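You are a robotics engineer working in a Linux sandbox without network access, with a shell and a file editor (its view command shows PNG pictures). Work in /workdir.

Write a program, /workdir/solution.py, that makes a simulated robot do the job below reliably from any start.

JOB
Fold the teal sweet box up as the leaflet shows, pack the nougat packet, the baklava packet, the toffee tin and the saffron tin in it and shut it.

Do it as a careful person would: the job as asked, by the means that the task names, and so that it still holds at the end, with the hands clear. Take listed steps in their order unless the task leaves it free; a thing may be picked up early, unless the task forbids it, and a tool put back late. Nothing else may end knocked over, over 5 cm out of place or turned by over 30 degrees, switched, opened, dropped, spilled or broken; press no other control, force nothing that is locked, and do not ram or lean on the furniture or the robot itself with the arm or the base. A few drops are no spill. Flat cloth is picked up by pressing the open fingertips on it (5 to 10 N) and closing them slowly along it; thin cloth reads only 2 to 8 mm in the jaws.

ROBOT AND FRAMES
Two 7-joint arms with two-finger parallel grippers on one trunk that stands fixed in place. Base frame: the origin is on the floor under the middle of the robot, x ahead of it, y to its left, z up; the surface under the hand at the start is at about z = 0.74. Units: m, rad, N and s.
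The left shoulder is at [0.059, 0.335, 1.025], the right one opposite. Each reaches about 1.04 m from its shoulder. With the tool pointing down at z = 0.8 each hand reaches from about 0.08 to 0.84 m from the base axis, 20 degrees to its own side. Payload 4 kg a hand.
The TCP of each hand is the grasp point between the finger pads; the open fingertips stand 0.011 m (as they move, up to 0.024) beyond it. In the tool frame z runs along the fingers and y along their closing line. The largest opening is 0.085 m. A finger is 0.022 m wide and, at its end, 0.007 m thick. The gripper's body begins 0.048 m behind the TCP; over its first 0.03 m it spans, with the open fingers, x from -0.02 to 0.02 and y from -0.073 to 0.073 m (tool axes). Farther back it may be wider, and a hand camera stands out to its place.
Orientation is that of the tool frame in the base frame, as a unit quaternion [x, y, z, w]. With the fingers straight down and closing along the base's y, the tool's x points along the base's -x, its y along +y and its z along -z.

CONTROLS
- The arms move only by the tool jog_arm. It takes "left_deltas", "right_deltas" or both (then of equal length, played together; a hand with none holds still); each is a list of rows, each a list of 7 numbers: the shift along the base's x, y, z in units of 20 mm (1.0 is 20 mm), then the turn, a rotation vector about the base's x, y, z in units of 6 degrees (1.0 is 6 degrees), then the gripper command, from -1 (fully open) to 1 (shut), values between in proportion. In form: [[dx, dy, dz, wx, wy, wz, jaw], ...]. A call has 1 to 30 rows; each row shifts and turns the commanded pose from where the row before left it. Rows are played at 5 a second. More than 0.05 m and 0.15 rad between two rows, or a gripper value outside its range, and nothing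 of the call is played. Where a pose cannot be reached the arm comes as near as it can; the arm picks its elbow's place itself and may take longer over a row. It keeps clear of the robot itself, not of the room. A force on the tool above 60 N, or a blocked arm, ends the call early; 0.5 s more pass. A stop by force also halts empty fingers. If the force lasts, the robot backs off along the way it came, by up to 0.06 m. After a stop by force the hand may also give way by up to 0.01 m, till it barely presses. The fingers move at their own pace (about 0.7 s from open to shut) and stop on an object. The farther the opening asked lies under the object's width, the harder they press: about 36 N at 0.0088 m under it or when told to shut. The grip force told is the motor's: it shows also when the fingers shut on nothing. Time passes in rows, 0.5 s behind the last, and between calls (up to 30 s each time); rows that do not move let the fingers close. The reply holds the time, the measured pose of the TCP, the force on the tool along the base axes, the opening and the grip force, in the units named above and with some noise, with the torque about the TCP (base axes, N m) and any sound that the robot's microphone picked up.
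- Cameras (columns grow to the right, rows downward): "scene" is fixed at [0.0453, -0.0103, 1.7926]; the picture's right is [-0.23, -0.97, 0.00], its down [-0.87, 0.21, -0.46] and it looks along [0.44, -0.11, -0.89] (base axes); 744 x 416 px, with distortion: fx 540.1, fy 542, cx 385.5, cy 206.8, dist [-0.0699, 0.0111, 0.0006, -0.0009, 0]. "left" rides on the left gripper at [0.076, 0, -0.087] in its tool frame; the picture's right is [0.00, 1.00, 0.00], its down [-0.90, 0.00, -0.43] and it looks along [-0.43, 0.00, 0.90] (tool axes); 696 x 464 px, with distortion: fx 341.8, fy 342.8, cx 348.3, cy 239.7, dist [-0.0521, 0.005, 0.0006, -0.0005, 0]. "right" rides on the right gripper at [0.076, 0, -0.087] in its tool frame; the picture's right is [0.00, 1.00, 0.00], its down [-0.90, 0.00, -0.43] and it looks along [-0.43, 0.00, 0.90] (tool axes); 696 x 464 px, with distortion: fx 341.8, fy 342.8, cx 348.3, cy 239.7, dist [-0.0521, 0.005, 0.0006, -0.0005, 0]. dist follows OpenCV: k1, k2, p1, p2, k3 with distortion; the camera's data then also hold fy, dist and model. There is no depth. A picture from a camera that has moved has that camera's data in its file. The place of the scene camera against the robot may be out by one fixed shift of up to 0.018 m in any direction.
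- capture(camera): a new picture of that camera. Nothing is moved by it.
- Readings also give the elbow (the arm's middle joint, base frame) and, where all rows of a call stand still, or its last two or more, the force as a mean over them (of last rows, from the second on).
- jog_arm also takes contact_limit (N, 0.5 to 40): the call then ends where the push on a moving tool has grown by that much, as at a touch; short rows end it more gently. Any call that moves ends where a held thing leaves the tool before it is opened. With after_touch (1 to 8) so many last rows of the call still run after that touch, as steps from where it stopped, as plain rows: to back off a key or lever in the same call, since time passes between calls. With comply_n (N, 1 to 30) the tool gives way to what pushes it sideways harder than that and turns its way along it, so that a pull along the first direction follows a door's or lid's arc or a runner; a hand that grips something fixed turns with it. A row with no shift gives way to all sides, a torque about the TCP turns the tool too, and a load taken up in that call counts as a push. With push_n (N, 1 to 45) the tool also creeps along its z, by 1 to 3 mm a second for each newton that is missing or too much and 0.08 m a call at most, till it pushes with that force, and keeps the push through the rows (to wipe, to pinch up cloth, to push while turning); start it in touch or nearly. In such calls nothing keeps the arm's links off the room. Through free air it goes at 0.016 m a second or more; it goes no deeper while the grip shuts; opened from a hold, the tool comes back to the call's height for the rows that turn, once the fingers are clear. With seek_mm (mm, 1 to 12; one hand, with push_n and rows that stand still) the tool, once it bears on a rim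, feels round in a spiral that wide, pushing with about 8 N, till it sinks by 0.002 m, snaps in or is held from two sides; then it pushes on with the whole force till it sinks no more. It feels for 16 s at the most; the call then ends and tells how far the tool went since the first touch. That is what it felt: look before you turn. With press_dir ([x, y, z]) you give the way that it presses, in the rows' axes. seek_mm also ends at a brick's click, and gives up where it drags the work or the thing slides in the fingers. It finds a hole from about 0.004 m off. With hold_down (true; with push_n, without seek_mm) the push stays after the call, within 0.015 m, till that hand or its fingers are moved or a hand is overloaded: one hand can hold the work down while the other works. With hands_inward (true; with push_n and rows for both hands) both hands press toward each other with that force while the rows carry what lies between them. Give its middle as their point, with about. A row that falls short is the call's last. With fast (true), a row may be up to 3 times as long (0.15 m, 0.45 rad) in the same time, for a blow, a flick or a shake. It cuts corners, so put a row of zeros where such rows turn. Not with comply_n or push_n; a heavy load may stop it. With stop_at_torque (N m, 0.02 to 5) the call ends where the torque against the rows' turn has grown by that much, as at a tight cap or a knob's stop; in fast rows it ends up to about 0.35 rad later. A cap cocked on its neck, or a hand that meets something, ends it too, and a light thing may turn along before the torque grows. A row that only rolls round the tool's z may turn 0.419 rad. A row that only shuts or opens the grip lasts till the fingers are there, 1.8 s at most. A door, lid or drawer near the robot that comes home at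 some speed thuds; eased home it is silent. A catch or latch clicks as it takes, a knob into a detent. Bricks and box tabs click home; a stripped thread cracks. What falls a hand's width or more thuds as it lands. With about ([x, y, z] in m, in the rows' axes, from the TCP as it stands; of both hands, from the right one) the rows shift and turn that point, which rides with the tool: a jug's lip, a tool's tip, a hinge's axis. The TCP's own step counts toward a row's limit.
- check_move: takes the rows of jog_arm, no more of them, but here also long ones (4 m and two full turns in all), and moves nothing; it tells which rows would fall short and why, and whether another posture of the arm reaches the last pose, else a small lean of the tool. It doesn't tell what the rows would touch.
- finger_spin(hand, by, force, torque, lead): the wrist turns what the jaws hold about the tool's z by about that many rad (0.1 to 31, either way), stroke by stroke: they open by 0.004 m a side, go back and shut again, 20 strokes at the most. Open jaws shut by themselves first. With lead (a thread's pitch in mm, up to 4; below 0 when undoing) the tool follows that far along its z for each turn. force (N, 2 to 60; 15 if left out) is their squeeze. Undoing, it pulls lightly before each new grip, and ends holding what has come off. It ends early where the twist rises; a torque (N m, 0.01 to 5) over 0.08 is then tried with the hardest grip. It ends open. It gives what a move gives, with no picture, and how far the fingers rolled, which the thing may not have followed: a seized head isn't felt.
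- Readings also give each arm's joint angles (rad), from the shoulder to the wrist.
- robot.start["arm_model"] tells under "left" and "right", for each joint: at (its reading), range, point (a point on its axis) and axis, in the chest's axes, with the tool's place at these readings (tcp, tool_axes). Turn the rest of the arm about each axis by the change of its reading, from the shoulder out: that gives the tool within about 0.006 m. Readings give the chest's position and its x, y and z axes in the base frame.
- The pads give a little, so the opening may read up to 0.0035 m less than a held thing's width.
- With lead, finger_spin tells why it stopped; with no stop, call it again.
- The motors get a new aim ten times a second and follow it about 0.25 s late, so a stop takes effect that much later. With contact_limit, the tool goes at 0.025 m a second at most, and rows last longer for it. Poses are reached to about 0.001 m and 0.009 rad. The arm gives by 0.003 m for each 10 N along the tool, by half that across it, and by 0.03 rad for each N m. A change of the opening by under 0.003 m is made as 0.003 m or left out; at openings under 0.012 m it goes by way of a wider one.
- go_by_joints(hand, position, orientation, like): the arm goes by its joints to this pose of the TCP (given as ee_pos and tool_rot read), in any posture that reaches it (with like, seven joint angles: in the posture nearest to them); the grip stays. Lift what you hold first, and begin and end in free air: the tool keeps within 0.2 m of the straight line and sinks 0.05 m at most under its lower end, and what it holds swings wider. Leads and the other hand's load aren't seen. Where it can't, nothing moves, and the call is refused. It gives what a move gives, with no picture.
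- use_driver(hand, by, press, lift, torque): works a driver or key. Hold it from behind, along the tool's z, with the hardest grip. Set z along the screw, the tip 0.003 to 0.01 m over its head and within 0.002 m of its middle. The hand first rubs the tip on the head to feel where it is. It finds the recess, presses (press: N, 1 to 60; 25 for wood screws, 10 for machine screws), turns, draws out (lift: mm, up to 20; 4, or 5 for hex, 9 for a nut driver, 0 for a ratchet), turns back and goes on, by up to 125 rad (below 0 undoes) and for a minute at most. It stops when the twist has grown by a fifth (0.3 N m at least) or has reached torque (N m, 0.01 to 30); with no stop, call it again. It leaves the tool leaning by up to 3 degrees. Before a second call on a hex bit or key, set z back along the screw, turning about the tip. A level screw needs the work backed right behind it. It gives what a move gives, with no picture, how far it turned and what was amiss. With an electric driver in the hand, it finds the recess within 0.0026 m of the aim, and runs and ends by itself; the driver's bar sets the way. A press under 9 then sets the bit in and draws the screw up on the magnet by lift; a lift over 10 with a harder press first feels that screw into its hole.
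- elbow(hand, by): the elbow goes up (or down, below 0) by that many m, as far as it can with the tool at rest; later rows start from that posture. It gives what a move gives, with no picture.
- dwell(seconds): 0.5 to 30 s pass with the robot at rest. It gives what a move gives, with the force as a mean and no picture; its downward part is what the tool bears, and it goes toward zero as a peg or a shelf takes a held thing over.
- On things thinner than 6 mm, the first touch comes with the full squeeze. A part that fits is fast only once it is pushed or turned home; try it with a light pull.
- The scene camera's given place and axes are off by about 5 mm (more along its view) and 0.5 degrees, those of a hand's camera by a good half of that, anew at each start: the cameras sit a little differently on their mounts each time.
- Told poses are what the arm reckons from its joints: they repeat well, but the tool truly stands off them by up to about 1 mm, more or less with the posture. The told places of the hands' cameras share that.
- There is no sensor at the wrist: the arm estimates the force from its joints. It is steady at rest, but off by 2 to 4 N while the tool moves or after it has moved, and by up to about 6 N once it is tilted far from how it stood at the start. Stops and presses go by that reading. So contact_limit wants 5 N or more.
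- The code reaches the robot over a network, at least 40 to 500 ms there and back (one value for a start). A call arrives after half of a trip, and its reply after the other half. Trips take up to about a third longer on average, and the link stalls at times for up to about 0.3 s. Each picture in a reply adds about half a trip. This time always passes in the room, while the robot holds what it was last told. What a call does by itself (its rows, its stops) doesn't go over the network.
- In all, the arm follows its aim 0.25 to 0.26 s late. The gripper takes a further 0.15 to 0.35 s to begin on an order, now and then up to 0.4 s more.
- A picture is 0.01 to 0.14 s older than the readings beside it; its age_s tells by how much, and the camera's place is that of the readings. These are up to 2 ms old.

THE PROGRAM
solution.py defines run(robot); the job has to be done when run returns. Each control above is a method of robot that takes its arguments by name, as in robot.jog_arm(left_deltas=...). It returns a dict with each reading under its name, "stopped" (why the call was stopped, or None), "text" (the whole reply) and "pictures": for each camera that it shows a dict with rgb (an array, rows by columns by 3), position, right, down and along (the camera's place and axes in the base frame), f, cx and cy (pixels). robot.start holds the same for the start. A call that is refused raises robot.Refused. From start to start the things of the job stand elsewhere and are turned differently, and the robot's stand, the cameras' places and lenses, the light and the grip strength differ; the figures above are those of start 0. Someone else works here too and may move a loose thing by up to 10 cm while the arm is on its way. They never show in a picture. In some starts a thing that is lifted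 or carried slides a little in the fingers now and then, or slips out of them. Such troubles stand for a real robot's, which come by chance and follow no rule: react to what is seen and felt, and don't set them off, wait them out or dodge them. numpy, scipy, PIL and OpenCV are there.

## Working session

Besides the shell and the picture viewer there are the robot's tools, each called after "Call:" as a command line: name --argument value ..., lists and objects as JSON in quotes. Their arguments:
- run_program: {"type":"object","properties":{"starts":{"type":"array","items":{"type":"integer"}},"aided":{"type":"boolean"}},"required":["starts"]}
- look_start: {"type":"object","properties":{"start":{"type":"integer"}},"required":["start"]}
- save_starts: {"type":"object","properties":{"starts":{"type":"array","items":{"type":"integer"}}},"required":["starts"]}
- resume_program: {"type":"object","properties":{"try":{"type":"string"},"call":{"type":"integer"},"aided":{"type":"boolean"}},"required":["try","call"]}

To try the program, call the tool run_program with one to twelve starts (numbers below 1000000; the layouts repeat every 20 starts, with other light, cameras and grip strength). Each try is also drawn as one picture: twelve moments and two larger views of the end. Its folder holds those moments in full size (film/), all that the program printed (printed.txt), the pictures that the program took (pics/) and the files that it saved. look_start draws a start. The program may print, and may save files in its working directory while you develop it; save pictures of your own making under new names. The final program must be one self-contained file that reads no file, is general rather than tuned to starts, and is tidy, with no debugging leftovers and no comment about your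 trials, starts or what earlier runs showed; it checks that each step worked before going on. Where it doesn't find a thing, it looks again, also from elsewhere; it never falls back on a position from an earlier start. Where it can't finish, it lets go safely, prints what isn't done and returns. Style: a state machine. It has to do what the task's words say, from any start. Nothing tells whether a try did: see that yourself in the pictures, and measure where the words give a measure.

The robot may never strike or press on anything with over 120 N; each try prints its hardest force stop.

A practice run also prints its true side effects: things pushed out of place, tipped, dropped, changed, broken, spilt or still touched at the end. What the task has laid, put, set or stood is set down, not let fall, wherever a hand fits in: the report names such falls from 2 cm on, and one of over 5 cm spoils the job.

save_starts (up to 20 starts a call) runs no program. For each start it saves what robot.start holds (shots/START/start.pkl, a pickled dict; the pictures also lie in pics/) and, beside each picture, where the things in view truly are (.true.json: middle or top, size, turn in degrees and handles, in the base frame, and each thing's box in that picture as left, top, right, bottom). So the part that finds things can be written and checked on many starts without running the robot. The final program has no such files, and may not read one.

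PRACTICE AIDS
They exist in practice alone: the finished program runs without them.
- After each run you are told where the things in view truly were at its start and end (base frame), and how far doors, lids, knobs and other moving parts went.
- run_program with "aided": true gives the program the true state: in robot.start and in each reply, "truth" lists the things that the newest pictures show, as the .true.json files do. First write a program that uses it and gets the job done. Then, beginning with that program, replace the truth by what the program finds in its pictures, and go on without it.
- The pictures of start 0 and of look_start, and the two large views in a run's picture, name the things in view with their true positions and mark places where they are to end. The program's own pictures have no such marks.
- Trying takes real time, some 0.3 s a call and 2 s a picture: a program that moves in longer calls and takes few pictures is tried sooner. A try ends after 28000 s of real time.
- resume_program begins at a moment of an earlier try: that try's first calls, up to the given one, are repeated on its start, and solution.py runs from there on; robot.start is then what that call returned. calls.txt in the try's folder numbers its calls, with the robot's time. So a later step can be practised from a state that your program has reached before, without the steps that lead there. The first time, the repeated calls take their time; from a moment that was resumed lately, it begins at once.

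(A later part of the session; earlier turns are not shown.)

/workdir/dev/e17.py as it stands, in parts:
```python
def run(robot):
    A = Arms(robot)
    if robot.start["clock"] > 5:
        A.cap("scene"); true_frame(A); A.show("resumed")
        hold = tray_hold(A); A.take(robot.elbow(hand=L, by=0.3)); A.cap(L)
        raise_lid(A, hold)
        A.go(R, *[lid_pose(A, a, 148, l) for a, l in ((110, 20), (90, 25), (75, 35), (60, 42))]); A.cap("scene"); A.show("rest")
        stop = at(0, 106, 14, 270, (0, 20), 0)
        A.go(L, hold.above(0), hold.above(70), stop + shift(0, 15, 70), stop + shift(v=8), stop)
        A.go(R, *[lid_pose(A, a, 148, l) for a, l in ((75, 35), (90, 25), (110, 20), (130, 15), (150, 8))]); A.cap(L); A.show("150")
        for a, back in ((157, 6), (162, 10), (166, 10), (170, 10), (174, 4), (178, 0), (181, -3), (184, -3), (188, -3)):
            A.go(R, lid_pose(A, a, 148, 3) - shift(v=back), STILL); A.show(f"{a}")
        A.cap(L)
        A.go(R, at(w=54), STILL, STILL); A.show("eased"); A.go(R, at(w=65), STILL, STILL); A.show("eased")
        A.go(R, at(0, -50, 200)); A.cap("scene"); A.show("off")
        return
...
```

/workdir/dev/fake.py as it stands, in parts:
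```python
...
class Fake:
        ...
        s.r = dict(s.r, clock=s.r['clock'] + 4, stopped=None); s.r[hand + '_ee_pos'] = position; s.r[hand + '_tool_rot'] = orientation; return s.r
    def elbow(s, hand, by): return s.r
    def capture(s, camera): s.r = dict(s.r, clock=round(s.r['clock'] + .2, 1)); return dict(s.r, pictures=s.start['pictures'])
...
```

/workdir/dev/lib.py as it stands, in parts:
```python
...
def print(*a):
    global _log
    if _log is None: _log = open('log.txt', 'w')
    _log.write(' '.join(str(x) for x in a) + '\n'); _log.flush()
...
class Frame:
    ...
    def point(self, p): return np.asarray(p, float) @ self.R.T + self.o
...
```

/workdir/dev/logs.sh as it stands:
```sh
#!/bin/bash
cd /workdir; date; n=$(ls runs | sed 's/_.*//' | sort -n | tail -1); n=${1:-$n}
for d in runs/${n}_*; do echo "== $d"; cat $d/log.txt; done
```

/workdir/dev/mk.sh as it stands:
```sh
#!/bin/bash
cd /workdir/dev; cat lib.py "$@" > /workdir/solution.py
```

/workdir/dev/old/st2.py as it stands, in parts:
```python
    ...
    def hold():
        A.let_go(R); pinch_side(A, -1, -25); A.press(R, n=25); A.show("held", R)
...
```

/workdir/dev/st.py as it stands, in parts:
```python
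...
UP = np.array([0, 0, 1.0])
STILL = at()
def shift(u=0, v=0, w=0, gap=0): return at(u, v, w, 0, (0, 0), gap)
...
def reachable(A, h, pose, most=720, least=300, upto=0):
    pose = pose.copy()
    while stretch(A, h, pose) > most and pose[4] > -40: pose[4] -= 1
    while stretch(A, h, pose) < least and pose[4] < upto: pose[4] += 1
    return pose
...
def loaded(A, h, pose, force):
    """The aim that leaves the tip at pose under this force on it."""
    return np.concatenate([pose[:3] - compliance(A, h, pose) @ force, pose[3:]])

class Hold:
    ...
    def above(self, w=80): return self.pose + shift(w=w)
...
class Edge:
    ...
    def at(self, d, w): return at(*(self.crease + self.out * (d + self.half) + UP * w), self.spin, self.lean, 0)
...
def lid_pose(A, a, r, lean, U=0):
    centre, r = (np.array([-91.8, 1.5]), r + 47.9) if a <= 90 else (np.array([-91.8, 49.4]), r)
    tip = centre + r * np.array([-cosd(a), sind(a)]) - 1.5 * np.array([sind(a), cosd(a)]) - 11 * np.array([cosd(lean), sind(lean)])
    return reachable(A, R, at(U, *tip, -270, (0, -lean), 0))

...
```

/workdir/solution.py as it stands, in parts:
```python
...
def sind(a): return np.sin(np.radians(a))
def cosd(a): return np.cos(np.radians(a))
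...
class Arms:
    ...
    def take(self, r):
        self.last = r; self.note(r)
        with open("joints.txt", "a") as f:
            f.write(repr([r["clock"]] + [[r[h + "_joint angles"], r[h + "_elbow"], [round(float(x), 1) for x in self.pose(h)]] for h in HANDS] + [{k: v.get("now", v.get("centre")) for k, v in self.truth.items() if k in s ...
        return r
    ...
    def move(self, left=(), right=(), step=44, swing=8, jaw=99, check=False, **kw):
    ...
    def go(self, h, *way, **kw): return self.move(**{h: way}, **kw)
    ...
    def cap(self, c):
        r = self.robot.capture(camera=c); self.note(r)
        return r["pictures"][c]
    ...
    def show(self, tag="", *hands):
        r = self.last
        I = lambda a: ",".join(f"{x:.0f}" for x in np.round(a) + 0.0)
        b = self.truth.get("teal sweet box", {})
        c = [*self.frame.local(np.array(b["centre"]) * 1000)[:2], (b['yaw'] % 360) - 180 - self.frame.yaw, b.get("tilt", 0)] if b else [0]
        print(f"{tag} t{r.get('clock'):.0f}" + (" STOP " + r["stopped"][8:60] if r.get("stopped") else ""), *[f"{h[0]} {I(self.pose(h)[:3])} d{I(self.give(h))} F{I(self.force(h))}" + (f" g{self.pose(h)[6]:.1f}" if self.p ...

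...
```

Call:
resume_program --try "021_start2" --call 91 --aided true

```text
start 2: the program ran to its end; ended at 251 s after 27 calls; force stops 3, the hardest at 80 N; side effects: sweet box lid is still touched; picture: runs/028_start2/film.png
truly, at the start (base frame, m): teal sweet box middle [0.506, 0.046, 0.745], turned -179.0 degrees; nougat packet middle [0.618, 0.392, 0.752], turned 2.0 degrees; teal sweet box inside top [0.506, 0.045, 0.747], turned -179.0 degrees; baklava packet middle [0.38, -0.351, 0.754], turned 83.0 degrees; toffee tin middle [0.375, 0.328, 0.753], turned -130.0 degrees; saffron tin middle [0.642, -0.374, 0.753], turned 72.0 degrees; teal sweet box wall top middle [0.503, 0.19, 0.745], turned to -0.0 degrees (shut 90.0, open 0.0); teal sweet box inner wall middle [0.503, 0.217, 0.745], turned to 0.0 degrees (shut 90.0, open 0.0); teal sweet box front wall middle [0.504, 0.162, 0.745], turned to -0.0 degrees (shut 90.0, open 0.0); teal sweet box lid middle [0.511, -0.18, 0.745], turned to 0.0 degrees (shut 90.0, open 0.0); teal sweet box left front ear middle [0.624, 0.166, 0.745], turned to -0.0 degrees (shut 90.0, open 0.0); teal sweet box right front ear middle [0.383, 0.161, 0.745], turned to -0.0 degrees (shut 90.0, open 0.0); teal sweet box lid flap middle [0.513, -0.286, 0.745], turned to 0.0 degrees (shut 90.0, open 0.0); teal sweet box right lid wing middle [0.4, -0.185, 0.745], turned to 0.0 degrees (shut 90.0, open 0.0); teal sweet box left lid wing middle [0.621, -0.181, 0.745], turned to 0.0 degrees (shut 90.0, open 0.0); teal sweet box back wall middle [0.508, -0.069, 0.745], turned to -0.0 degrees (shut 90.0, open 0.0)
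truly, at the end (base frame, m): teal sweet box middle [0.514, 0.053, 0.745], turned -179.0 degrees; teal sweet box inside top [0.514, 0.051, 0.747], turned -179.0 degrees; baklava packet middle [0.38, -0.35, 0.754], turned 83.0 degrees; toffee tin middle [0.376, 0.329, 0.753], turned -130.0 degrees; saffron tin middle [0.642, -0.373, 0.753], turned 72.0 degrees; teal sweet box front wall middle [0.513, 0.144, 0.77], turned to 89.4 degrees (shut 90.0, open 0.0); teal sweet box wall top middle [0.513, 0.141, 0.793], turned to 94.9 degrees (shut 90.0, open 0.0); teal sweet box inner wall middle [0.513, 0.137, 0.769], turned to 84.2 degrees (shut 90.0, open 0.0); teal sweet box lid flap middle [0.515, 0.03, 0.937], turned to 86.3 degrees (shut 90.0, open 0.0); teal sweet box lid middle [0.515, -0.025, 0.866], turned to 52.9 degrees (shut 90.0, open 0.0); teal sweet box right lid wing middle [0.423, -0.007, 0.861], turned to 89.8 degrees (shut 90.0, open 0.0); teal sweet box left lid wing middle [0.607, -0.005, 0.861], turned to 89.9 degrees (shut 90.0, open 0.0); teal sweet box right side middle [0.418, 0.051, 0.77], turned to 89.7 degrees (shut 90.0, open 0.0); teal sweet box left side middle [0.611, 0.054, 0.77], turned to 89.7 degrees (shut 90.0, open 0.0); grey work mat middle [0.508, -0.013, 0.742], turned -89.0 degrees; teal sweet box back wall middle [0.515, -0.05, 0.767], turned to 62.3 degrees (shut 90.0, open 0.0)
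truly, parts that move: teal sweet box wall top turns from 90 (shut) to 0 (open) degrees: -0 at the start, -0 to 95 on the way, 94.9 at the end; teal sweet box inner wall turns from 90 (shut) to 0 (open) degrees: 0 at the start, 0 to 90.7 on the way, 84.2 at the end; teal sweet box front wall turns from 90 (shut) to 0 (open) degrees: -0 at the start, -0 to 89.4 on the way, 89.4 at the end; teal sweet box lid turns from 90 (shut) to 0 (open) degrees: 0 at the start, -0.9 to 75.9 on the way, 52.9 at the end; teal sweet box left front ear turns from 90 (shut) to 0 (open) degrees: -0 at the start, -0 to -0 on the way, -0 at the end; teal sweet box right front ear turns from 90 (shut) to 0 (open) degrees: -0 at the start, -0 to -0 on the way, -0 at the end; teal sweet box lid flap turns from 90 (shut) to 0 (open) degrees: 0 at the start, 0 to 91.9 on the way, 86.3 at the end; teal sweet box right lid wing turns from 90 (shut) to 0 (open) degrees: 0 at the start, 0 to 91.5 on the way, 89.8 at the end
```

```bash
cd /workdir/dev; ./logs.sh; python3 kin.py 028_start2
```

```text
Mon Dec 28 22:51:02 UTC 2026
== runs/028_start2
resumed t205 l 1,40,7 d0,0,0 F0,0,0 r -3,-336,70 d0,0,0 F0,1,-2 iw=91 fw=89 wt=88 lf=92 ls=89 rs=89 rlw=92 llw=90 lbe=90 rbe=90 
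pinch wing t212 l 0,39,6 d8,-6,17 F4,-4,26 r -94,-256,17 d-2,0,0 F-3,0,-1 g3.2 rlw=90 
 lifted t214 l 0,39,7 d8,-6,17 F4,-3,26 r -92,-171,149 d-1,0,0 F0,-1,-7 g2.7  
 let go t218 r -93,-226,116 d-1,0,0 F1,-1,-2 g24.0 l=-1 
 upright t223 l 0,40,6 d7,-6,17 F4,-3,26 r -1,-104,194 d-1,0,1 F0,-3,-3 l=10 bw=82 
 creased t226 l 0,40,6 d7,-5,17 F3,-2,25 r -1,-10,161 d-1,-2,1 F-3,-5,0 lf=90 l=38 bw=90 
rest t228 l 0,40,6 d7,-5,17 F4,-2,27 r -1,-199,164 d-1,0,1 F0,0,-2 l=17 
150 t234 l 0,105,15 d0,-1,1 F1,0,0 r 0,25,123 d0,0,0 F0,0,0 l=59 box-1,2,0,0
157 t235 l 0,105,15 d0,-1,1 F1,0,0 r 0,27,108 d0,0,0 F1,-1,2 l=65 box-1,2,0,0
162 t237 l 0,105,15 d0,-1,1 F1,0,0 r -1,27,97 d-1,-1,1 F0,-1,0 l=69 box-1,2,0,0
166 t238 l 0,105,15 d0,-1,1 F1,0,0 r 0,30,86 d0,0,0 F-2,-2,0 l=74 box-1,2,0,0
170 t239 l 0,105,15 d0,-1,1 F1,1,0 r 0,31,81 d0,-1,5 F-3,-6,9 l=76 box-1,2,0,0
174 t240 l 0,106,15 d0,0,1 F2,2,0 r 0,33,82 d0,-7,16 F-10,-19,27  box-1,2,0,1
178 t242 l 0,106,15 d0,0,1 F2,3,0 r 0,34,81 d0,-11,26 F-14,-26,40 iw=87 wt=92 box-1,3,0,1
181 t243 STOP in row 2 (right hand): the force on the tool passed  l 1,107,14 d0,0,0 F-1,0,-1 r 1,36,82 d0,0,0 F-2,-3,2 iw=85 wt=94 box0,4,0,0
184 t244 STOP in row 2 (right hand): the force on the tool passed  l 1,108,14 d0,0,0 F1,1,-1 r 2,37,82 d0,0,0 F-3,-4,5  box0,4,0,0
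188 t245 STOP in row 3 (right hand): the force on the tool passed  l 1,108,14 d0,0,0 F1,0,-1 r 3,38,82 d0,0,0 F-2,-5,6  box0,4,0,0
eased t247 l 1,108,15 d-1,0,1 F1,0,0 r 3,38,81 d0,0,27 F-14,-16,45  box0,4,0,0
eased t248 l 1,108,15 d0,0,1 F0,0,0 r 3,38,81 d0,1,16 F-10,-12,29  box0,4,0,0
off t250 l 1,108,14 d0,0,0 F1,-1,0 r 0,-50,199 d0,0,-1 F2,1,-1 lf=86 l=53 bw=62 box0,5,0,0
028_start2 208:-9/-24/412 214:-9/-40/202 223:-9/-18/266 228:-9/-16/357 234:-9/-26/153 237:-9/-29/134 239:-9/-29/125 242:-9/-29/124 244:-9/-28/123 247:-9/-27/124 250:-9/-25/247
  last [(247, 'wrist', 'grip'), (249, 'grip', 'grip'), (280, 'wrist', 'wrist')]
```

View /workdir/runs/028_start2/film.png

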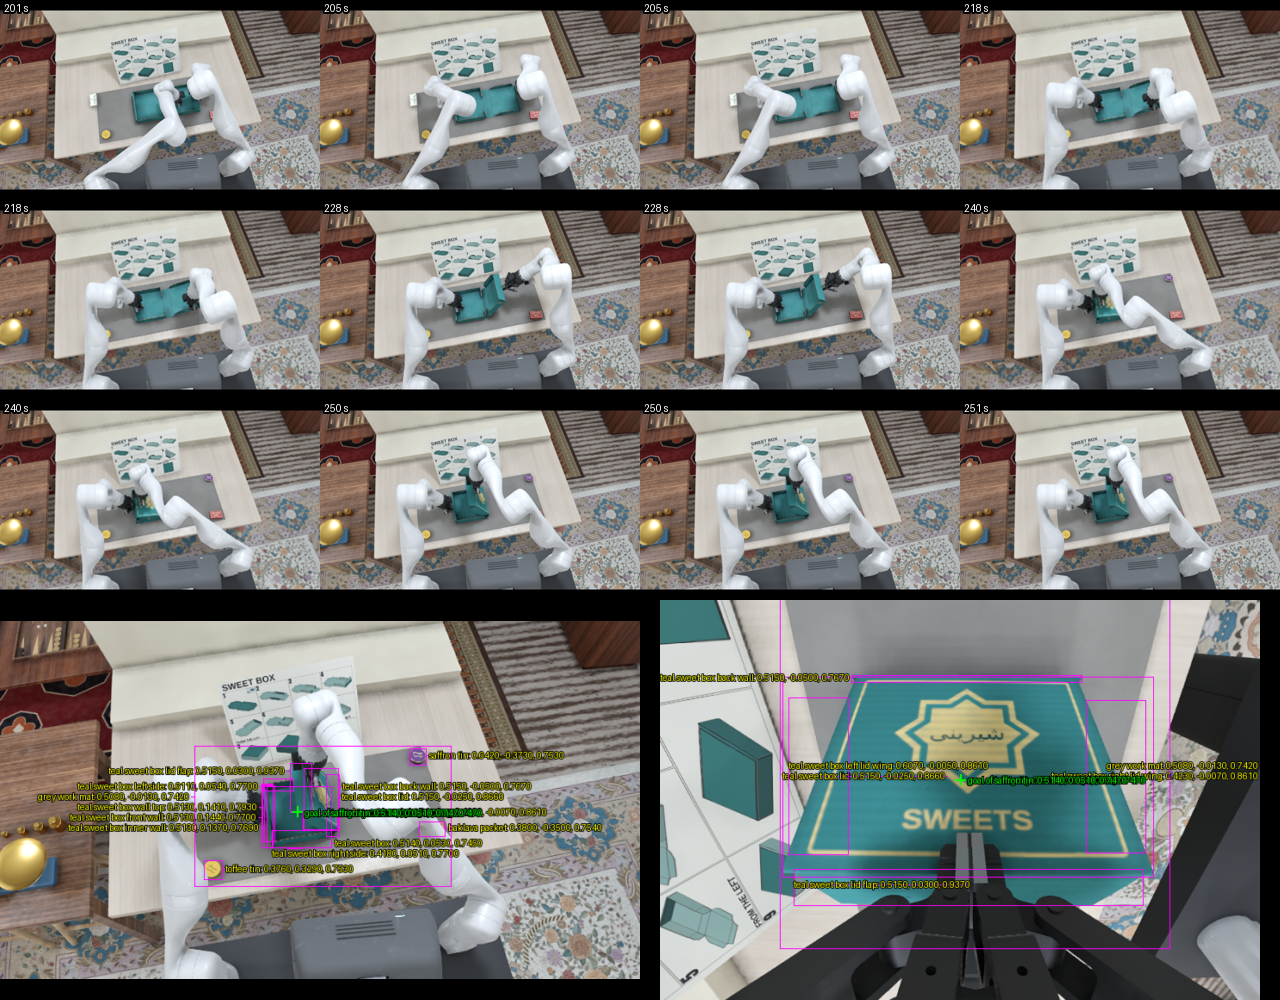

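```bash
cd /workdir/runs/028_start2; ls pics film; cat printed.txt | head -30
```

```text
film:
00_201s.png
01_205s.png
02_205s.png
03_218s.png
04_218s.png
05_228s.png
06_228s.png
07_240s.png
08_240s.png
09_250s.png
10_250s.png
11_251s.png

pics:
126_scene.json
126_scene.png
128_left.json
128_left.png
136_scene.json
136_scene.png
139_left.json
139_left.png
150_left.json
150_left.png
154_scene.json
154_scene.png
```

```bash
cd /workdir/runs/028_start2/pics; python3 -c "
import cv2,numpy as np
a=cv2.imread('139_left.png');b=cv2.imread('150_left.png');cv2.imwrite('/workdir/tmp/a.png',np.hstack([a,b]))"
```

```text
(no output)
```

View /workdir/tmp/a.png

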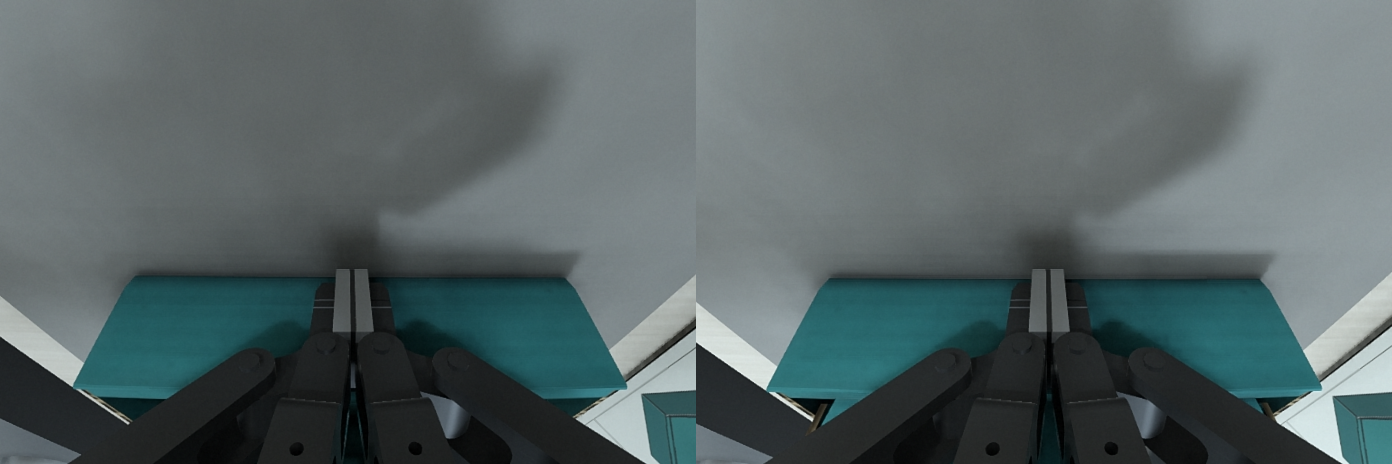

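```bash
cd /workdir/dev; cat >> st.py <<'E'

def guide(A, v, w, lean=35):
    return reachable(A, L, at(0, v + 11 * cosd(lean), w - 11 * sind(lean), 270, (0, lean), 0))

def close_lid(A):
    stop = reachable(A, L, at(0, 106, 14, 270, (0, 20), 0))
    A.go(L, stop + shift(0, 15, 70), STILL, stop + shift(v=8), stop)
    A.go(R, *[lid_pose(A, a, 140, l) for a, l in ((75, 35), (90, 25), (110, 20), (130, 18), (150, 16), (162, 16))]); A.show("162")
    A.go(L, stop + shift(v=10), guide(A, 108, 76), guide(A, 90, 76), guide(A, 75, 76), STILL); A.cap(L); A.show("guide")
    A.move(left=[guide(A, 76, 72), guide(A, 77, 68), STILL], right=[lid_pose(A, a, 140, 16) for a in (166, 171)]); A.cap(L); A.show("tucked")
    A.go(L, guide(A, 105, 74), guide(A, 130, 120)); A.show("free")
    for a in (175, 178, 180):
        A.go(R, lid_pose(A, a, 140, 12), STILL); A.show(f"{a}")
    home = lid_pose(A, 180, 140, 12)
    for n in (8, 16, 28):
        A.go(R, loaded(A, R, home, n * UP), STILL); A.show(f"press {n}")
    A.go(R, home, home + shift(w=6), STILL, STILL); A.show("eased")
    A.go(R, home + shift(w=30), STILL); A.show("eased")
    A.go(R, at(0, -50, 220)); A.cap("scene"); A.cap(L); A.show("off")
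E
python3 - <<'E'
s=open('e17.py').read()
a=s.index("        stop = at(0, 106"); b=s.index("        return\n")
s=s[:a]+"        A.go(L, hold.above(0), hold.above(70)); close_lid(A)\n"+s[b:]
open('e17.py','w').write(s)
E
./mk.sh st.py e17.py; sed -i 's/robot.start\["clock"\] > 5/True/' ../solution.py; python3 fake.py 2; ./mk.sh st.py e17.py
```

```text
2 ok 46.2 22
```

Call:
resume_program --try "021_start2" --call 91 --aided true

```text
start 2: the program ran to its end; ended at 256 s after 29 calls; force stops 0; side effects: none; picture: runs/029_start2/film.png
truly, at the start (base frame, m): teal sweet box middle [0.506, 0.046, 0.745], turned -179.0 degrees; nougat packet middle [0.618, 0.392, 0.752], turned 2.0 degrees; teal sweet box inside top [0.506, 0.045, 0.747], turned -179.0 degrees; baklava packet middle [0.38, -0.351, 0.754], turned 83.0 degrees; toffee tin middle [0.375, 0.328, 0.753], turned -130.0 degrees; saffron tin middle [0.642, -0.374, 0.753], turned 72.0 degrees; teal sweet box wall top middle [0.503, 0.19, 0.745], turned to -0.0 degrees (shut 90.0, open 0.0); teal sweet box inner wall middle [0.503, 0.217, 0.745], turned to 0.0 degrees (shut 90.0, open 0.0); teal sweet box front wall middle [0.504, 0.162, 0.745], turned to -0.0 degrees (shut 90.0, open 0.0); teal sweet box lid middle [0.511, -0.18, 0.745], turned to 0.0 degrees (shut 90.0, open 0.0); teal sweet box left front ear middle [0.624, 0.166, 0.745], turned to -0.0 degrees (shut 90.0, open 0.0); teal sweet box right front ear middle [0.383, 0.161, 0.745], turned to -0.0 degrees (shut 90.0, open 0.0); teal sweet box lid flap middle [0.513, -0.286, 0.745], turned to 0.0 degrees (shut 90.0, open 0.0); teal sweet box right lid wing middle [0.4, -0.185, 0.745], turned to 0.0 degrees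 (shut 90.0, open 0.0); teal sweet box left lid wing middle [0.621, -0.181, 0.745], turned to 0.0 degrees (shut 90.0, open 0.0); teal sweet box back wall middle [0.508, -0.069, 0.745], turned to -0.0 degrees (shut 90.0, open 0.0)
truly, at the end (base frame, m): teal sweet box middle [0.514, 0.05, 0.745], turned -179.0 degrees; nougat packet middle [0.618, 0.393, 0.752], turned 1.0 degrees; teal sweet box inside top [0.514, 0.048, 0.747], turned -179.0 degrees; baklava packet middle [0.38, -0.351, 0.754], turned 83.0 degrees; toffee tin middle [0.376, 0.329, 0.753], turned -130.0 degrees; saffron tin middle [0.642, -0.373, 0.753], turned 72.0 degrees; teal sweet box lid flap middle [0.515, 0.002, 0.941], turned to 91.1 degrees (shut 90.0, open 0.0); teal sweet box wall top middle [0.512, 0.138, 0.794], turned to 88.5 degrees (shut 90.0, open 0.0); teal sweet box front wall middle [0.512, 0.142, 0.77], turned to 89.4 degrees (shut 90.0, open 0.0); teal sweet box inner wall middle [0.512, 0.135, 0.77], turned to 90.7 degrees (shut 90.0, open 0.0); teal sweet box lid middle [0.515, -0.044, 0.866], turned to 56.1 degrees (shut 90.0, open 0.0); teal sweet box left lid wing middle [0.607, -0.023, 0.863], turned to 89.8 degrees (shut 90.0, open 0.0); teal sweet box right lid wing middle [0.423, -0.026, 0.863], turned to 89.8 degrees (shut 90.0, open 0.0); teal sweet box right side middle [0.417, 0.048, 0.77], turned to 89.4 degrees (shut 90.0, open 0.0); teal sweet box left side middle [0.61, 0.052, 0.77], turned to 89.4 degrees (shut 90.0, open 0.0); teal sweet box back wall middle [0.516, -0.056, 0.765], turned to 52.3 degrees (shut 90.0, open 0.0)
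truly, parts that move: teal sweet box wall top turns from 90 (shut) to 0 (open) degrees: -0 at the start, -0 to 88.5 on the way, 88.5 at the end; teal sweet box inner wall turns from 90 (shut) to 0 (open) degrees: 0 at the start, 0 to 90.7 on the way, 90.7 at the end; teal sweet box front wall turns from 90 (shut) to 0 (open) degrees: -0 at the start, -0 to 89.4 on the way, 89.4 at the end; teal sweet box lid turns from 90 (shut) to 0 (open) degrees: 0 at the start, -0.9 to 92.1 on the way, 56.1 at the end; teal sweet box left front ear turns from 90 (shut) to 0 (open) degrees: -0 at the start, -0 to -0 on the way, -0 at the end; teal sweet box right front ear turns from 90 (shut) to 0 (open) degrees: -0 at the start, -0 to -0 on the way, -0 at the end; teal sweet box lid flap turns from 90 (shut) to 0 (open) degrees: 0 at the start, 0 to 119.3 on the way, 91.1 at the end; teal sweet box right lid wing turns from 90 (shut) to 0 (open) degrees: 0 at the start, 0 to 91.5 on the way, 89.8 at the end
```

```bash
cd /workdir/dev; ./logs.sh | tail -n +7
```

```text
 upright t223 l 0,40,6 d7,-6,17 F3,-3,25 r -1,-103,194 d-1,0,0 F0,-1,-3 l=10 bw=82 
 creased t225 l 0,40,6 d7,-5,17 F2,-1,24 r -1,-10,161 d-1,-2,1 F-1,-5,0 lf=90 l=38 bw=90 
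rest t229 l 0,40,6 d7,-5,17 F3,-3,27 r 0,-199,164 d0,0,1 F-1,-1,-2 l=17 
162 t236 l 0,106,14 d0,0,0 F0,1,0 r 0,30,92 d0,0,1 F1,-2,1 l=71 box0,2,0,0
guide t238 l -1,83,70 d-1,-1,0 F-1,1,0 r 1,30,92 d1,-1,1 F1,-2,2 lf=111 box0,2,0,0
tucked t240 l 0,87,60 d0,1,-2 F1,1,0 r 1,35,73 d1,-1,3 F0,-3,7 lf=119 l=80 box0,2,0,0
free t242 l 0,138,114 d0,-1,0 F-1,0,0 r 0,35,70 d0,0,0 F0,-1,1 lf=95 box0,2,0,0
175 t244 l 0,138,114 d0,-1,0 F-1,0,0 r 0,37,61 d0,0,1 F0,-1,1 l=85 box0,2,0,0
178 t245 l 0,138,114 d0,-1,0 F-1,0,0 r 0,37,54 d0,0,1 F0,-2,2 lf=92 l=89 box0,2,0,0
180 t246 l 0,138,114 d0,-1,0 F-1,0,0 r 1,37,49 d1,0,1 F1,-2,2 l=91 box0,2,0,0
press 8 t247 l 0,138,114 d0,-1,0 F-1,0,0 r 0,37,48 d2,1,5 F2,-1,7  box0,2,0,0
press 16 t248 l 0,138,114 d0,-1,0 F-1,0,0 r 0,36,48 d4,2,10 F3,0,13  box0,2,0,0
press 28 t250 l 0,138,114 d0,-1,0 F-1,0,0 r 0,36,48 d6,4,18 F3,0,23  box0,2,0,0
eased t251 l 0,138,114 d0,-1,0 F-1,0,0 r 1,37,55 d1,0,1 F0,-1,-2 l=89 box0,2,0,0
eased t252 l 0,138,114 d0,-1,0 F-1,0,0 r 0,37,79 d0,-1,0 F0,-1,-2 l=82 bw=86 box0,2,0,0
off t255 l 0,138,114 d0,-1,0 F-1,0,0 r 1,-50,219 d1,0,-1 F1,-2,0 l=56 lbe=88 bw=52 box0,2,0,0
```

```bash
cd /workdir; ls pics tmp | head -80; ls runs/002_start0/pics runs/003_start0/pics; grep -h -i "click\|sound\|heard" runs/*/log.txt | sort | uniq -c | head; cat runs/029_start2/calls.txt | tail -12
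```

```text
pics:

tmp:
a.png
joints.txt
log.txt
m.png
m0.png
m1.png
runs/002_start0/pics:
000_left.json
000_left.png
000_right.json
000_right.png
000_scene.json
000_scene.png
003_right.json
003_right.png
006_right.json
006_right.png
008_right.json
008_right.png
011_right.json
011_right.png
013_right.json
013_right.png
016_right.json
016_right.png
018_right.json
018_right.png
032_scene.json
032_scene.png
034_left.json
034_left.png

runs/003_start0/pics:
000_left.json
000_left.png
000_right.json
000_right.png
000_scene.json
000_scene.png
002_scene.json
002_scene.png
011_right.json
011_right.png
014_right.json
014_right.png
018_right.json
018_right.png
021_scene.json
021_scene.png
      3    NOTE heard: click, click
109 242.3 s jog_arm
110 243.5 s jog_arm
111 244.7 s jog_arm
112 245.9 s jog_arm
113 247.1 s jog_arm
114 248.3 s jog_arm
115 249.5 s jog_arm
116 251.1 s jog_arm
117 252.3 s jog_arm
118 254.7 s jog_arm
119 255.0 s capture
120 255.4 s capture
```

```bash
cd /workdir/runs/002_start0/pics; python3 -c "
import cv2,numpy as np
ims=[cv2.resize(cv2.imread(f'{k:03d}_right.png'),(464,309)) for k in (3,6,8,11,13,16)]
cv2.imwrite('/workdir/tmp/a.png',np.vstack([np.hstack(ims[:3]),np.hstack(ims[3:])]))"
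```

```text
(no output)
```

View /workdir/tmp/a.png

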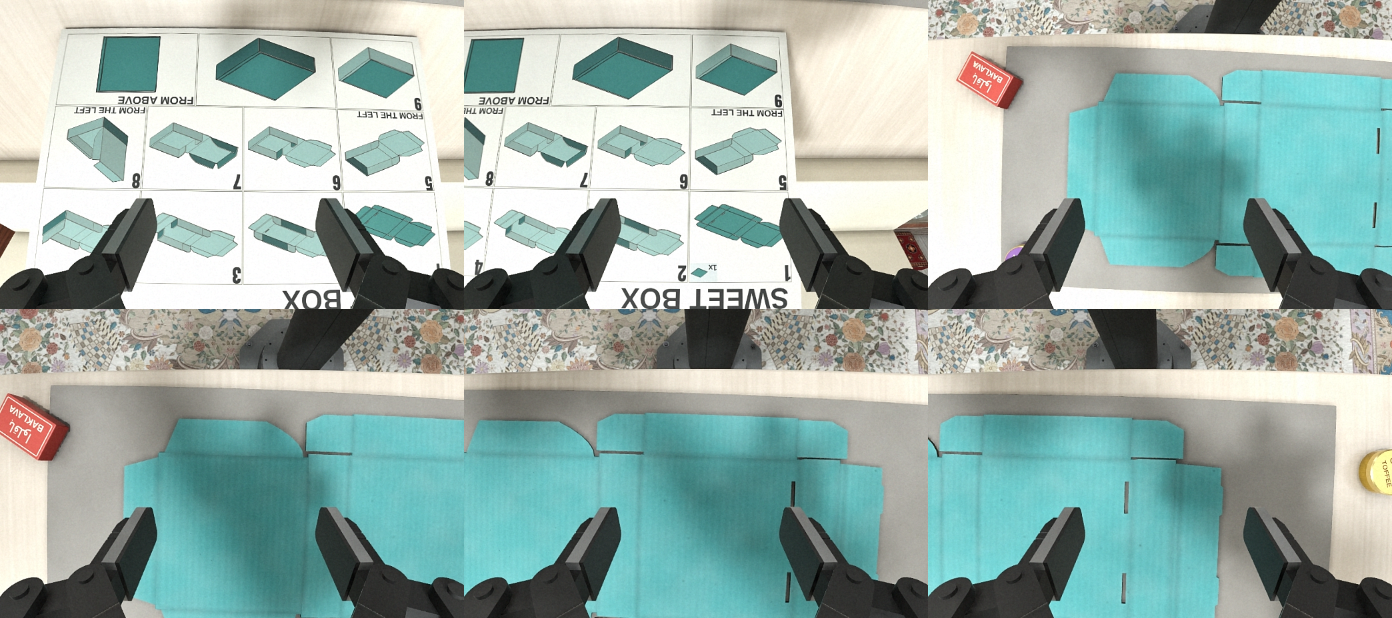

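```bash
cd /workdir/runs/002_start0/pics; python3 -c "
import cv2,numpy as np
a=cv2.imread('003_right.png')[40:300,60:660][::-1,::-1]
cv2.imwrite('/workdir/tmp/a.png',cv2.resize(a,None,fx=2.6,fy=2.6,interpolation=cv2.INTER_CUBIC))"
```

```text
(no output)
```

View /workdir/tmp/a.png

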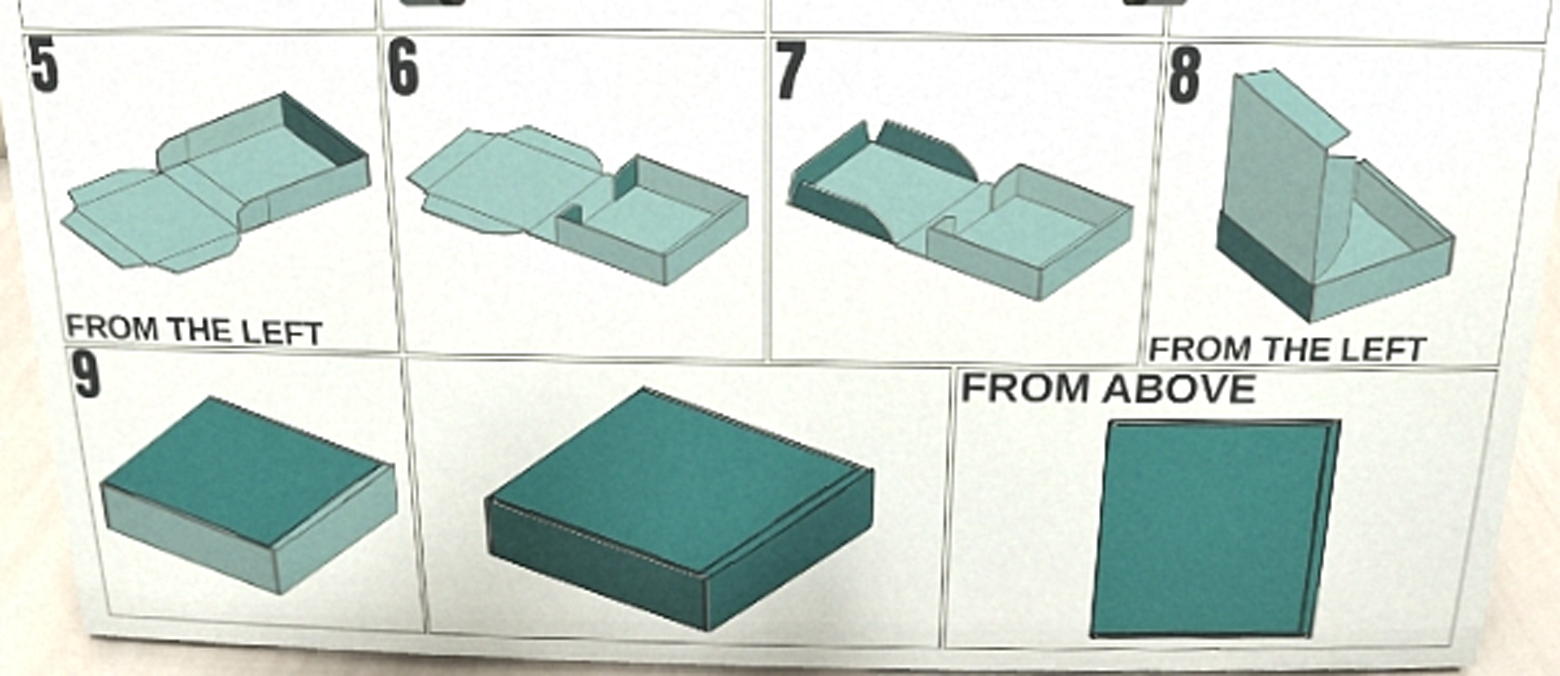

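```bash
cd /workdir/dev
python3 - <<'E'
s=open('st.py').read()
s=s.replace("""    A.go(R, home, home + shift(w=6), STILL""","""    A.go(R, loaded(A, R, home + shift(v=25), 42 * UP), STILL); A.show("hard")
    A.go(R, loaded(A, R, home, 6 * UP))
    for i in range(3): A.take(A.robot.dwell(seconds=30)); A.show("dwell")
    A.go(R, home, home + shift(w=6), STILL""")
open('st.py','w').write(s)
s=open('fake.py').read()
s=s.replace("    def elbow(","    def dwell(s, seconds): s.r = dict(s.r, clock=s.r['clock'] + seconds); return s.r\n    def elbow(")
open('fake.py','w').write(s)
E
./mk.sh st.py e17.py; sed -i 's/robot.start\["clock"\] > 5/True/' ../solution.py; python3 fake.py 2; ./mk.sh st.py e17.py
```

```text
2 ok 138.4 24
```

Call:
resume_program --try "021_start2" --call 91 --aided true

```text
start 2: the program ran to its end; ended at 349 s after 34 calls; force stops 0; side effects: none; picture: runs/030_start2/film.png
truly, at the start (base frame, m): teal sweet box middle [0.506, 0.046, 0.745], turned -179.0 degrees; nougat packet middle [0.618, 0.392, 0.752], turned 2.0 degrees; teal sweet box inside top [0.506, 0.045, 0.747], turned -179.0 degrees; baklava packet middle [0.38, -0.351, 0.754], turned 83.0 degrees; toffee tin middle [0.375, 0.328, 0.753], turned -130.0 degrees; saffron tin middle [0.642, -0.374, 0.753], turned 72.0 degrees; teal sweet box wall top middle [0.503, 0.19, 0.745], turned to -0.0 degrees (shut 90.0, open 0.0); teal sweet box inner wall middle [0.503, 0.217, 0.745], turned to 0.0 degrees (shut 90.0, open 0.0); teal sweet box front wall middle [0.504, 0.162, 0.745], turned to -0.0 degrees (shut 90.0, open 0.0); teal sweet box lid middle [0.511, -0.18, 0.745], turned to 0.0 degrees (shut 90.0, open 0.0); teal sweet box left front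 ear middle [0.624, 0.166, 0.745], turned to -0.0 degrees (shut 90.0, open 0.0); teal sweet box right front ear middle [0.383, 0.161, 0.745], turned to -0.0 degrees (shut 90.0, open 0.0); teal sweet box lid flap middle [0.513, -0.286, 0.745], turned to 0.0 degrees (shut 90.0, open 0.0); teal sweet box right lid wing middle [0.4, -0.185, 0.745], turned to 0.0 degrees (shut 90.0, open 0.0); teal sweet box left lid wing middle [0.621, -0.181, 0.745], turned to 0.0 degrees (shut 90.0, open 0.0); teal sweet box back wall middle [0.508, -0.069, 0.745], turned to -0.0 degrees (shut 90.0, open 0.0)
truly, at the end (base frame, m): teal sweet box middle [0.513, 0.049, 0.745], turned -179.0 degrees; nougat packet middle [0.618, 0.394, 0.752], turned 1.0 degrees; teal sweet box inside top [0.513, 0.047, 0.747], turned -179.0 degrees; baklava packet middle [0.38, -0.351, 0.754], turned 83.0 degrees; toffee tin middle [0.376, 0.328, 0.753], turned -130.0 degrees; saffron tin middle [0.642, -0.373, 0.753], turned 72.0 degrees; teal sweet box lid flap middle [0.514, 0.008, 0.938], turned to 91.0 degrees (shut 90.0, open 0.0); teal sweet box wall top middle [0.512, 0.138, 0.794], turned to 88.5 degrees (shut 90.0, open 0.0); teal sweet box front wall middle [0.512, 0.141, 0.77], turned to 89.4 degrees (shut 90.0, open 0.0); teal sweet box lid middle [0.514, -0.041, 0.865], turned to 58.1 degrees (shut 90.0, open 0.0); teal sweet box inner wall middle [0.512, 0.134, 0.77], turned to 90.7 degrees (shut 90.0, open 0.0); teal sweet box left lid wing middle [0.606, -0.021, 0.861], turned to 89.8 degrees (shut 90.0, open 0.0); teal sweet box right lid wing middle [0.422, -0.023, 0.861], turned to 89.8 degrees (shut 90.0, open 0.0); teal sweet box right side middle [0.417, 0.048, 0.77], turned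 to 89.5 degrees (shut 90.0, open 0.0); teal sweet box left side middle [0.61, 0.05, 0.77], turned to 89.5 degrees (shut 90.0, open 0.0); teal sweet box back wall middle [0.514, -0.057, 0.765], turned to 52.6 degrees (shut 90.0, open 0.0)
truly, parts that move: teal sweet box wall top turns from 90 (shut) to 0 (open) degrees: -0 at the start, -0 to 88.5 on the way, 88.5 at the end; teal sweet box inner wall turns from 90 (shut) to 0 (open) degrees: 0 at the start, 0 to 90.7 on the way, 90.7 at the end; teal sweet box front wall turns from 90 (shut) to 0 (open) degrees: -0 at the start, -0 to 89.4 on the way, 89.4 at the end; teal sweet box lid turns from 90 (shut) to 0 (open) degrees: 0 at the start, -1 to 93.5 on the way, 58.1 at the end; teal sweet box left front ear turns from 90 (shut) to 0 (open) degrees: -0 at the start, -0 to -0 on the way, -0 at the end; teal sweet box right front ear turns from 90 (shut) to 0 (open) degrees: -0 at the start, -0 to -0 on the way, -0 at the end; teal sweet box lid flap turns from 90 (shut) to 0 (open) degrees: 0 at the start, 0 to 120.4 on the way, 91 at the end; teal sweet box right lid wing turns from 90 (shut) to 0 (open) degrees: 0 at the start, 0 to 91.5 on the way, 89.8 at the end
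```

```bash
cd /workdir/dev; ./logs.sh | sed -n '1p;14,$p'; tail -12 ../runs/030_start2/joints.txt | python3 -c "
import sys
for l in sys.stdin:
    r=eval(l); print(r[0],{k[15:]:v for k,v in r[3].items() if not isinstance(v,list)})"
```

```text
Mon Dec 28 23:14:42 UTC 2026
175 t242 l 0,138,114 d0,-1,0 F0,-2,0 r 0,36,61 d0,0,0 F-1,0,0 l=86 box0,2,0,0
178 t243 l 0,138,114 d0,-1,0 F0,-1,0 r 0,37,54 d0,0,0 F-1,1,2 lf=92 l=89 box0,2,0,0
180 t244 l 0,138,114 d0,-1,0 F0,-1,0 r 1,37,49 d1,0,1 F-1,0,2 l=91 box0,2,0,0
press 8 t246 l 0,138,114 d0,-1,0 F0,-1,0 r 0,37,48 d2,1,5 F0,0,6  box0,2,0,0
press 16 t247 l 0,138,114 d0,-1,0 F0,-1,-1 r 0,37,48 d4,2,10 F0,0,13  box0,2,0,0
press 28 t248 l 0,138,114 d0,-1,0 F0,-1,0 r 0,37,48 d6,4,18 F1,1,24  box0,2,0,0
hard t249 l -1,138,114 d-1,-1,1 F0,-1,0 r 1,42,47 d11,-13,28 F-5,-27,43  box0,2,0,0
dwell t281 l 0,138,114 d0,-1,0 F-1,-1,0 r -1,37,48 d0,1,4 F0,1,5 lf=89 bw=89 
dwell t312 l 0,138,114 d0,-1,0 F-1,-1,0 r -1,37,48 d0,1,4 F0,1,5  
dwell t343 l 0,138,114 d0,-1,0 F-1,-1,0 r -1,37,48 d0,1,4 F0,0,5  
eased t344 l 0,138,114 d0,-1,0 F-1,-1,0 r 0,38,55 d0,0,0 F1,-2,-2 l=91 
eased t346 l 0,138,114 d0,-1,0 F0,-1,-1 r 0,37,79 d0,0,1 F0,-2,0 lf=91 l=82 bw=86 
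off t348 l 0,138,114 d0,-1,0 F-1,-1,0 r 0,-50,218 d0,0,-2 F1,-1,0 l=58 lbe=88 bw=53 
244.5 {'inside': None, 'inner wall': 90.7, 'front wall': 89.4, 'wall top': 88.5, 'lid flap': 91.7, 'left side': 89.3, 'right side': 89.3, 'lid': 91.4, 'right lid wing': 89.9, 'left lid wing': 89.9, 'back wall': 90.4}
245.7 {'inside': None, 'inner wall': 90.7, 'front wall': 89.4, 'wall top': 88.5, 'lid flap': 91.7, 'left side': 89.4, 'right side': 89.4, 'lid': 91.8, 'right lid wing': 89.9, 'left lid wing': 89.9, 'back wall': 90.4}
246.9 {'inside': None, 'inner wall': 90.7, 'front wall': 89.4, 'wall top': 88.5, 'lid flap': 91.6, 'left side': 89.4, 'right side': 89.4, 'lid': 91.9, 'right lid wing': 89.8, 'left lid wing': 89.9, 'back wall': 90.3}
248.1 {'inside': None, 'inner wall': 90.7, 'front wall': 89.4, 'wall top': 88.5, 'lid flap': 91.5, 'left side': 89.4, 'right side': 89.4, 'lid': 91.9, 'right lid wing': 89.8, 'left lid wing': 89.9, 'back wall': 90.3}
249.4 {'inside': None, 'inner wall': 90.7, 'front wall': 89.4, 'wall top': 88.5, 'lid flap': 91.8, 'left side': 89.4, 'right side': 89.4, 'lid': 91.5, 'right lid wing': 89.8, 'left lid wing': 89.9, 'back wall': 90.7}
250.4 {'inside': None, 'inner wall': 90.7, 'front wall': 89.4, 'wall top': 88.5, 'lid flap': 90.8, 'left side': 89.4, 'right side': 89.4, 'lid': 92.3, 'right lid wing': 89.8, 'left lid wing': 89.9, 'back wall': 89.9}
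281.1 {'inside': None, 'inner wall': 90.7, 'front wall': 89.4, 'wall top': 88.5, 'lid flap': 89.1, 'left side': 89.5, 'right side': 89.5, 'lid': 93.4, 'right lid wing': 89.8, 'left lid wing': 89.9, 'back wall': 88.8}
311.9 {'inside': None, 'inner wall': 90.7, 'front wall': 89.4, 'wall top': 88.5, 'lid flap': 88.8, 'left side': 89.5, 'right side': 89.5, 'lid': 93.5, 'right lid wing': 89.8, 'left lid wing': 89.9, 'back wall': 88.7}
342.9 {'inside': None, 'inner wall': 90.7, 'front wall': 89.4, 'wall top': 88.5, 'lid flap': 88.6, 'left side': 89.5, 'right side': 89.5, 'lid': 93.5, 'right lid wing': 89.8, 'left lid wing': 89.9, 'back wall': 88.7}
344.5 {'inside': None, 'inner wall': 90.7, 'front wall': 89.4, 'wall top': 88.5, 'lid flap': 88.6, 'left side': 89.5, 'right side': 89.5, 'lid': 91.2, 'right lid wing': 89.8, 'left lid wing': 89.9, 'back wall': 87.9}
345.8 {'inside': None, 'inner wall': 90.7, 'front wall': 89.4, 'wall top': 88.5, 'lid flap': 91.0, 'left side': 89.5, 'right side': 89.5, 'lid': 81.5, 'right lid wing': 89.8, 'left lid wing': 89.8, 'back wall': 86.2}
348.2 {'inside': None, 'inner wall': 90.7, 'front wall': 89.4, 'wall top': 88.5, 'lid flap': 91.0, 'left side': 89.5, 'right side': 89.5, 'lid': 58.1, 'right lid wing': 89.8, 'left lid wing': 89.8, 'left back ear': 88.2, 'back wall': 52.6}
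```

```bash
cd /workdir/dev
cat > vis.py <<'E'
import json, cv2, numpy as np
from lib import Frame, turn
def load(path):
    c=json.load(open(path+'.json')); c['rgb']=cv2.imread(path+'.png')[...,::-1].copy()
    for k in ('position','right','down','along','dist'): c[k]=np.array(c[k],float)
    return c
def project(c,P):
    d=np.asarray(P,float)/1000-c['position']
    z=d@c['along']; x=d@c['right']/z; y=d@c['down']/z
    k1,k2,p1,p2,k3=c['dist']; r=x*x+y*y; g=1+r*(k1+r*(k2+r*k3))
    return np.stack([c['f']*(x*g+2*p1*x*y+p2*(r+2*x*x))+c['cx'], c['fy']*(y*g+p1*(r+2*y*y)+2*p2*x*y)+c['cy']],-1)
def rectify(c,B,u0,u1,v0,v1,s,w=3):
    u,v=np.meshgrid(np.arange(u1,u0,-1/s),np.arange(v1,v0,-1/s),indexing='ij')
    m=project(c,B.point(np.stack([u,v,np.full_like(u,w)],-1))).astype(np.float32)
    return cv2.remap(c['rgb'],m[...,0],m[...,1],cv2.INTER_CUBIC)
E
python3 - <<'E'
from vis import *
j=json.load(open('/workdir/shots/0/pics/000_scene.true.json'))
j=j if isinstance(j,list) else j.get('things',j.get('truth'))
t=[x for x in j if x['name']=='teal sweet box'][0]; print(t)
B=Frame(t['centre'][0]*1000,t['centre'][1]*1000,t['yaw']%360-180)
c=load('/workdir/runs/002_start0/pics/011_right')
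s=6
im=rectify(c,B,-150,-80,-360,-110,s)[...,::-1].copy()
for v in range(-360,-110,10): cv2.line(im,(int((-110-v)*s),0),(int((-110-v)*s),im.shape[0]),(0,0,255) if v%50==0 else (0,0,0),1)
for u in range(-150,-80,10): cv2.line(im,(0,int((-80-u)*s)),(im.shape[1],int((-80-u)*s)),(0,0,255) if u%50==0 else (0,0,0),1)
cv2.imwrite('/workdir/tmp/a.png',im)
E
```

```text
{'name': 'teal sweet box', 'centre': [0.493, -0.027, 0.745], 'size': [0.193, 0.183, 0.003], 'yaw': 178.0, 'tilt': 0, 'foot_top_z': [0.744, 0.747], 'box': [287, 195, 388, 296]}
```

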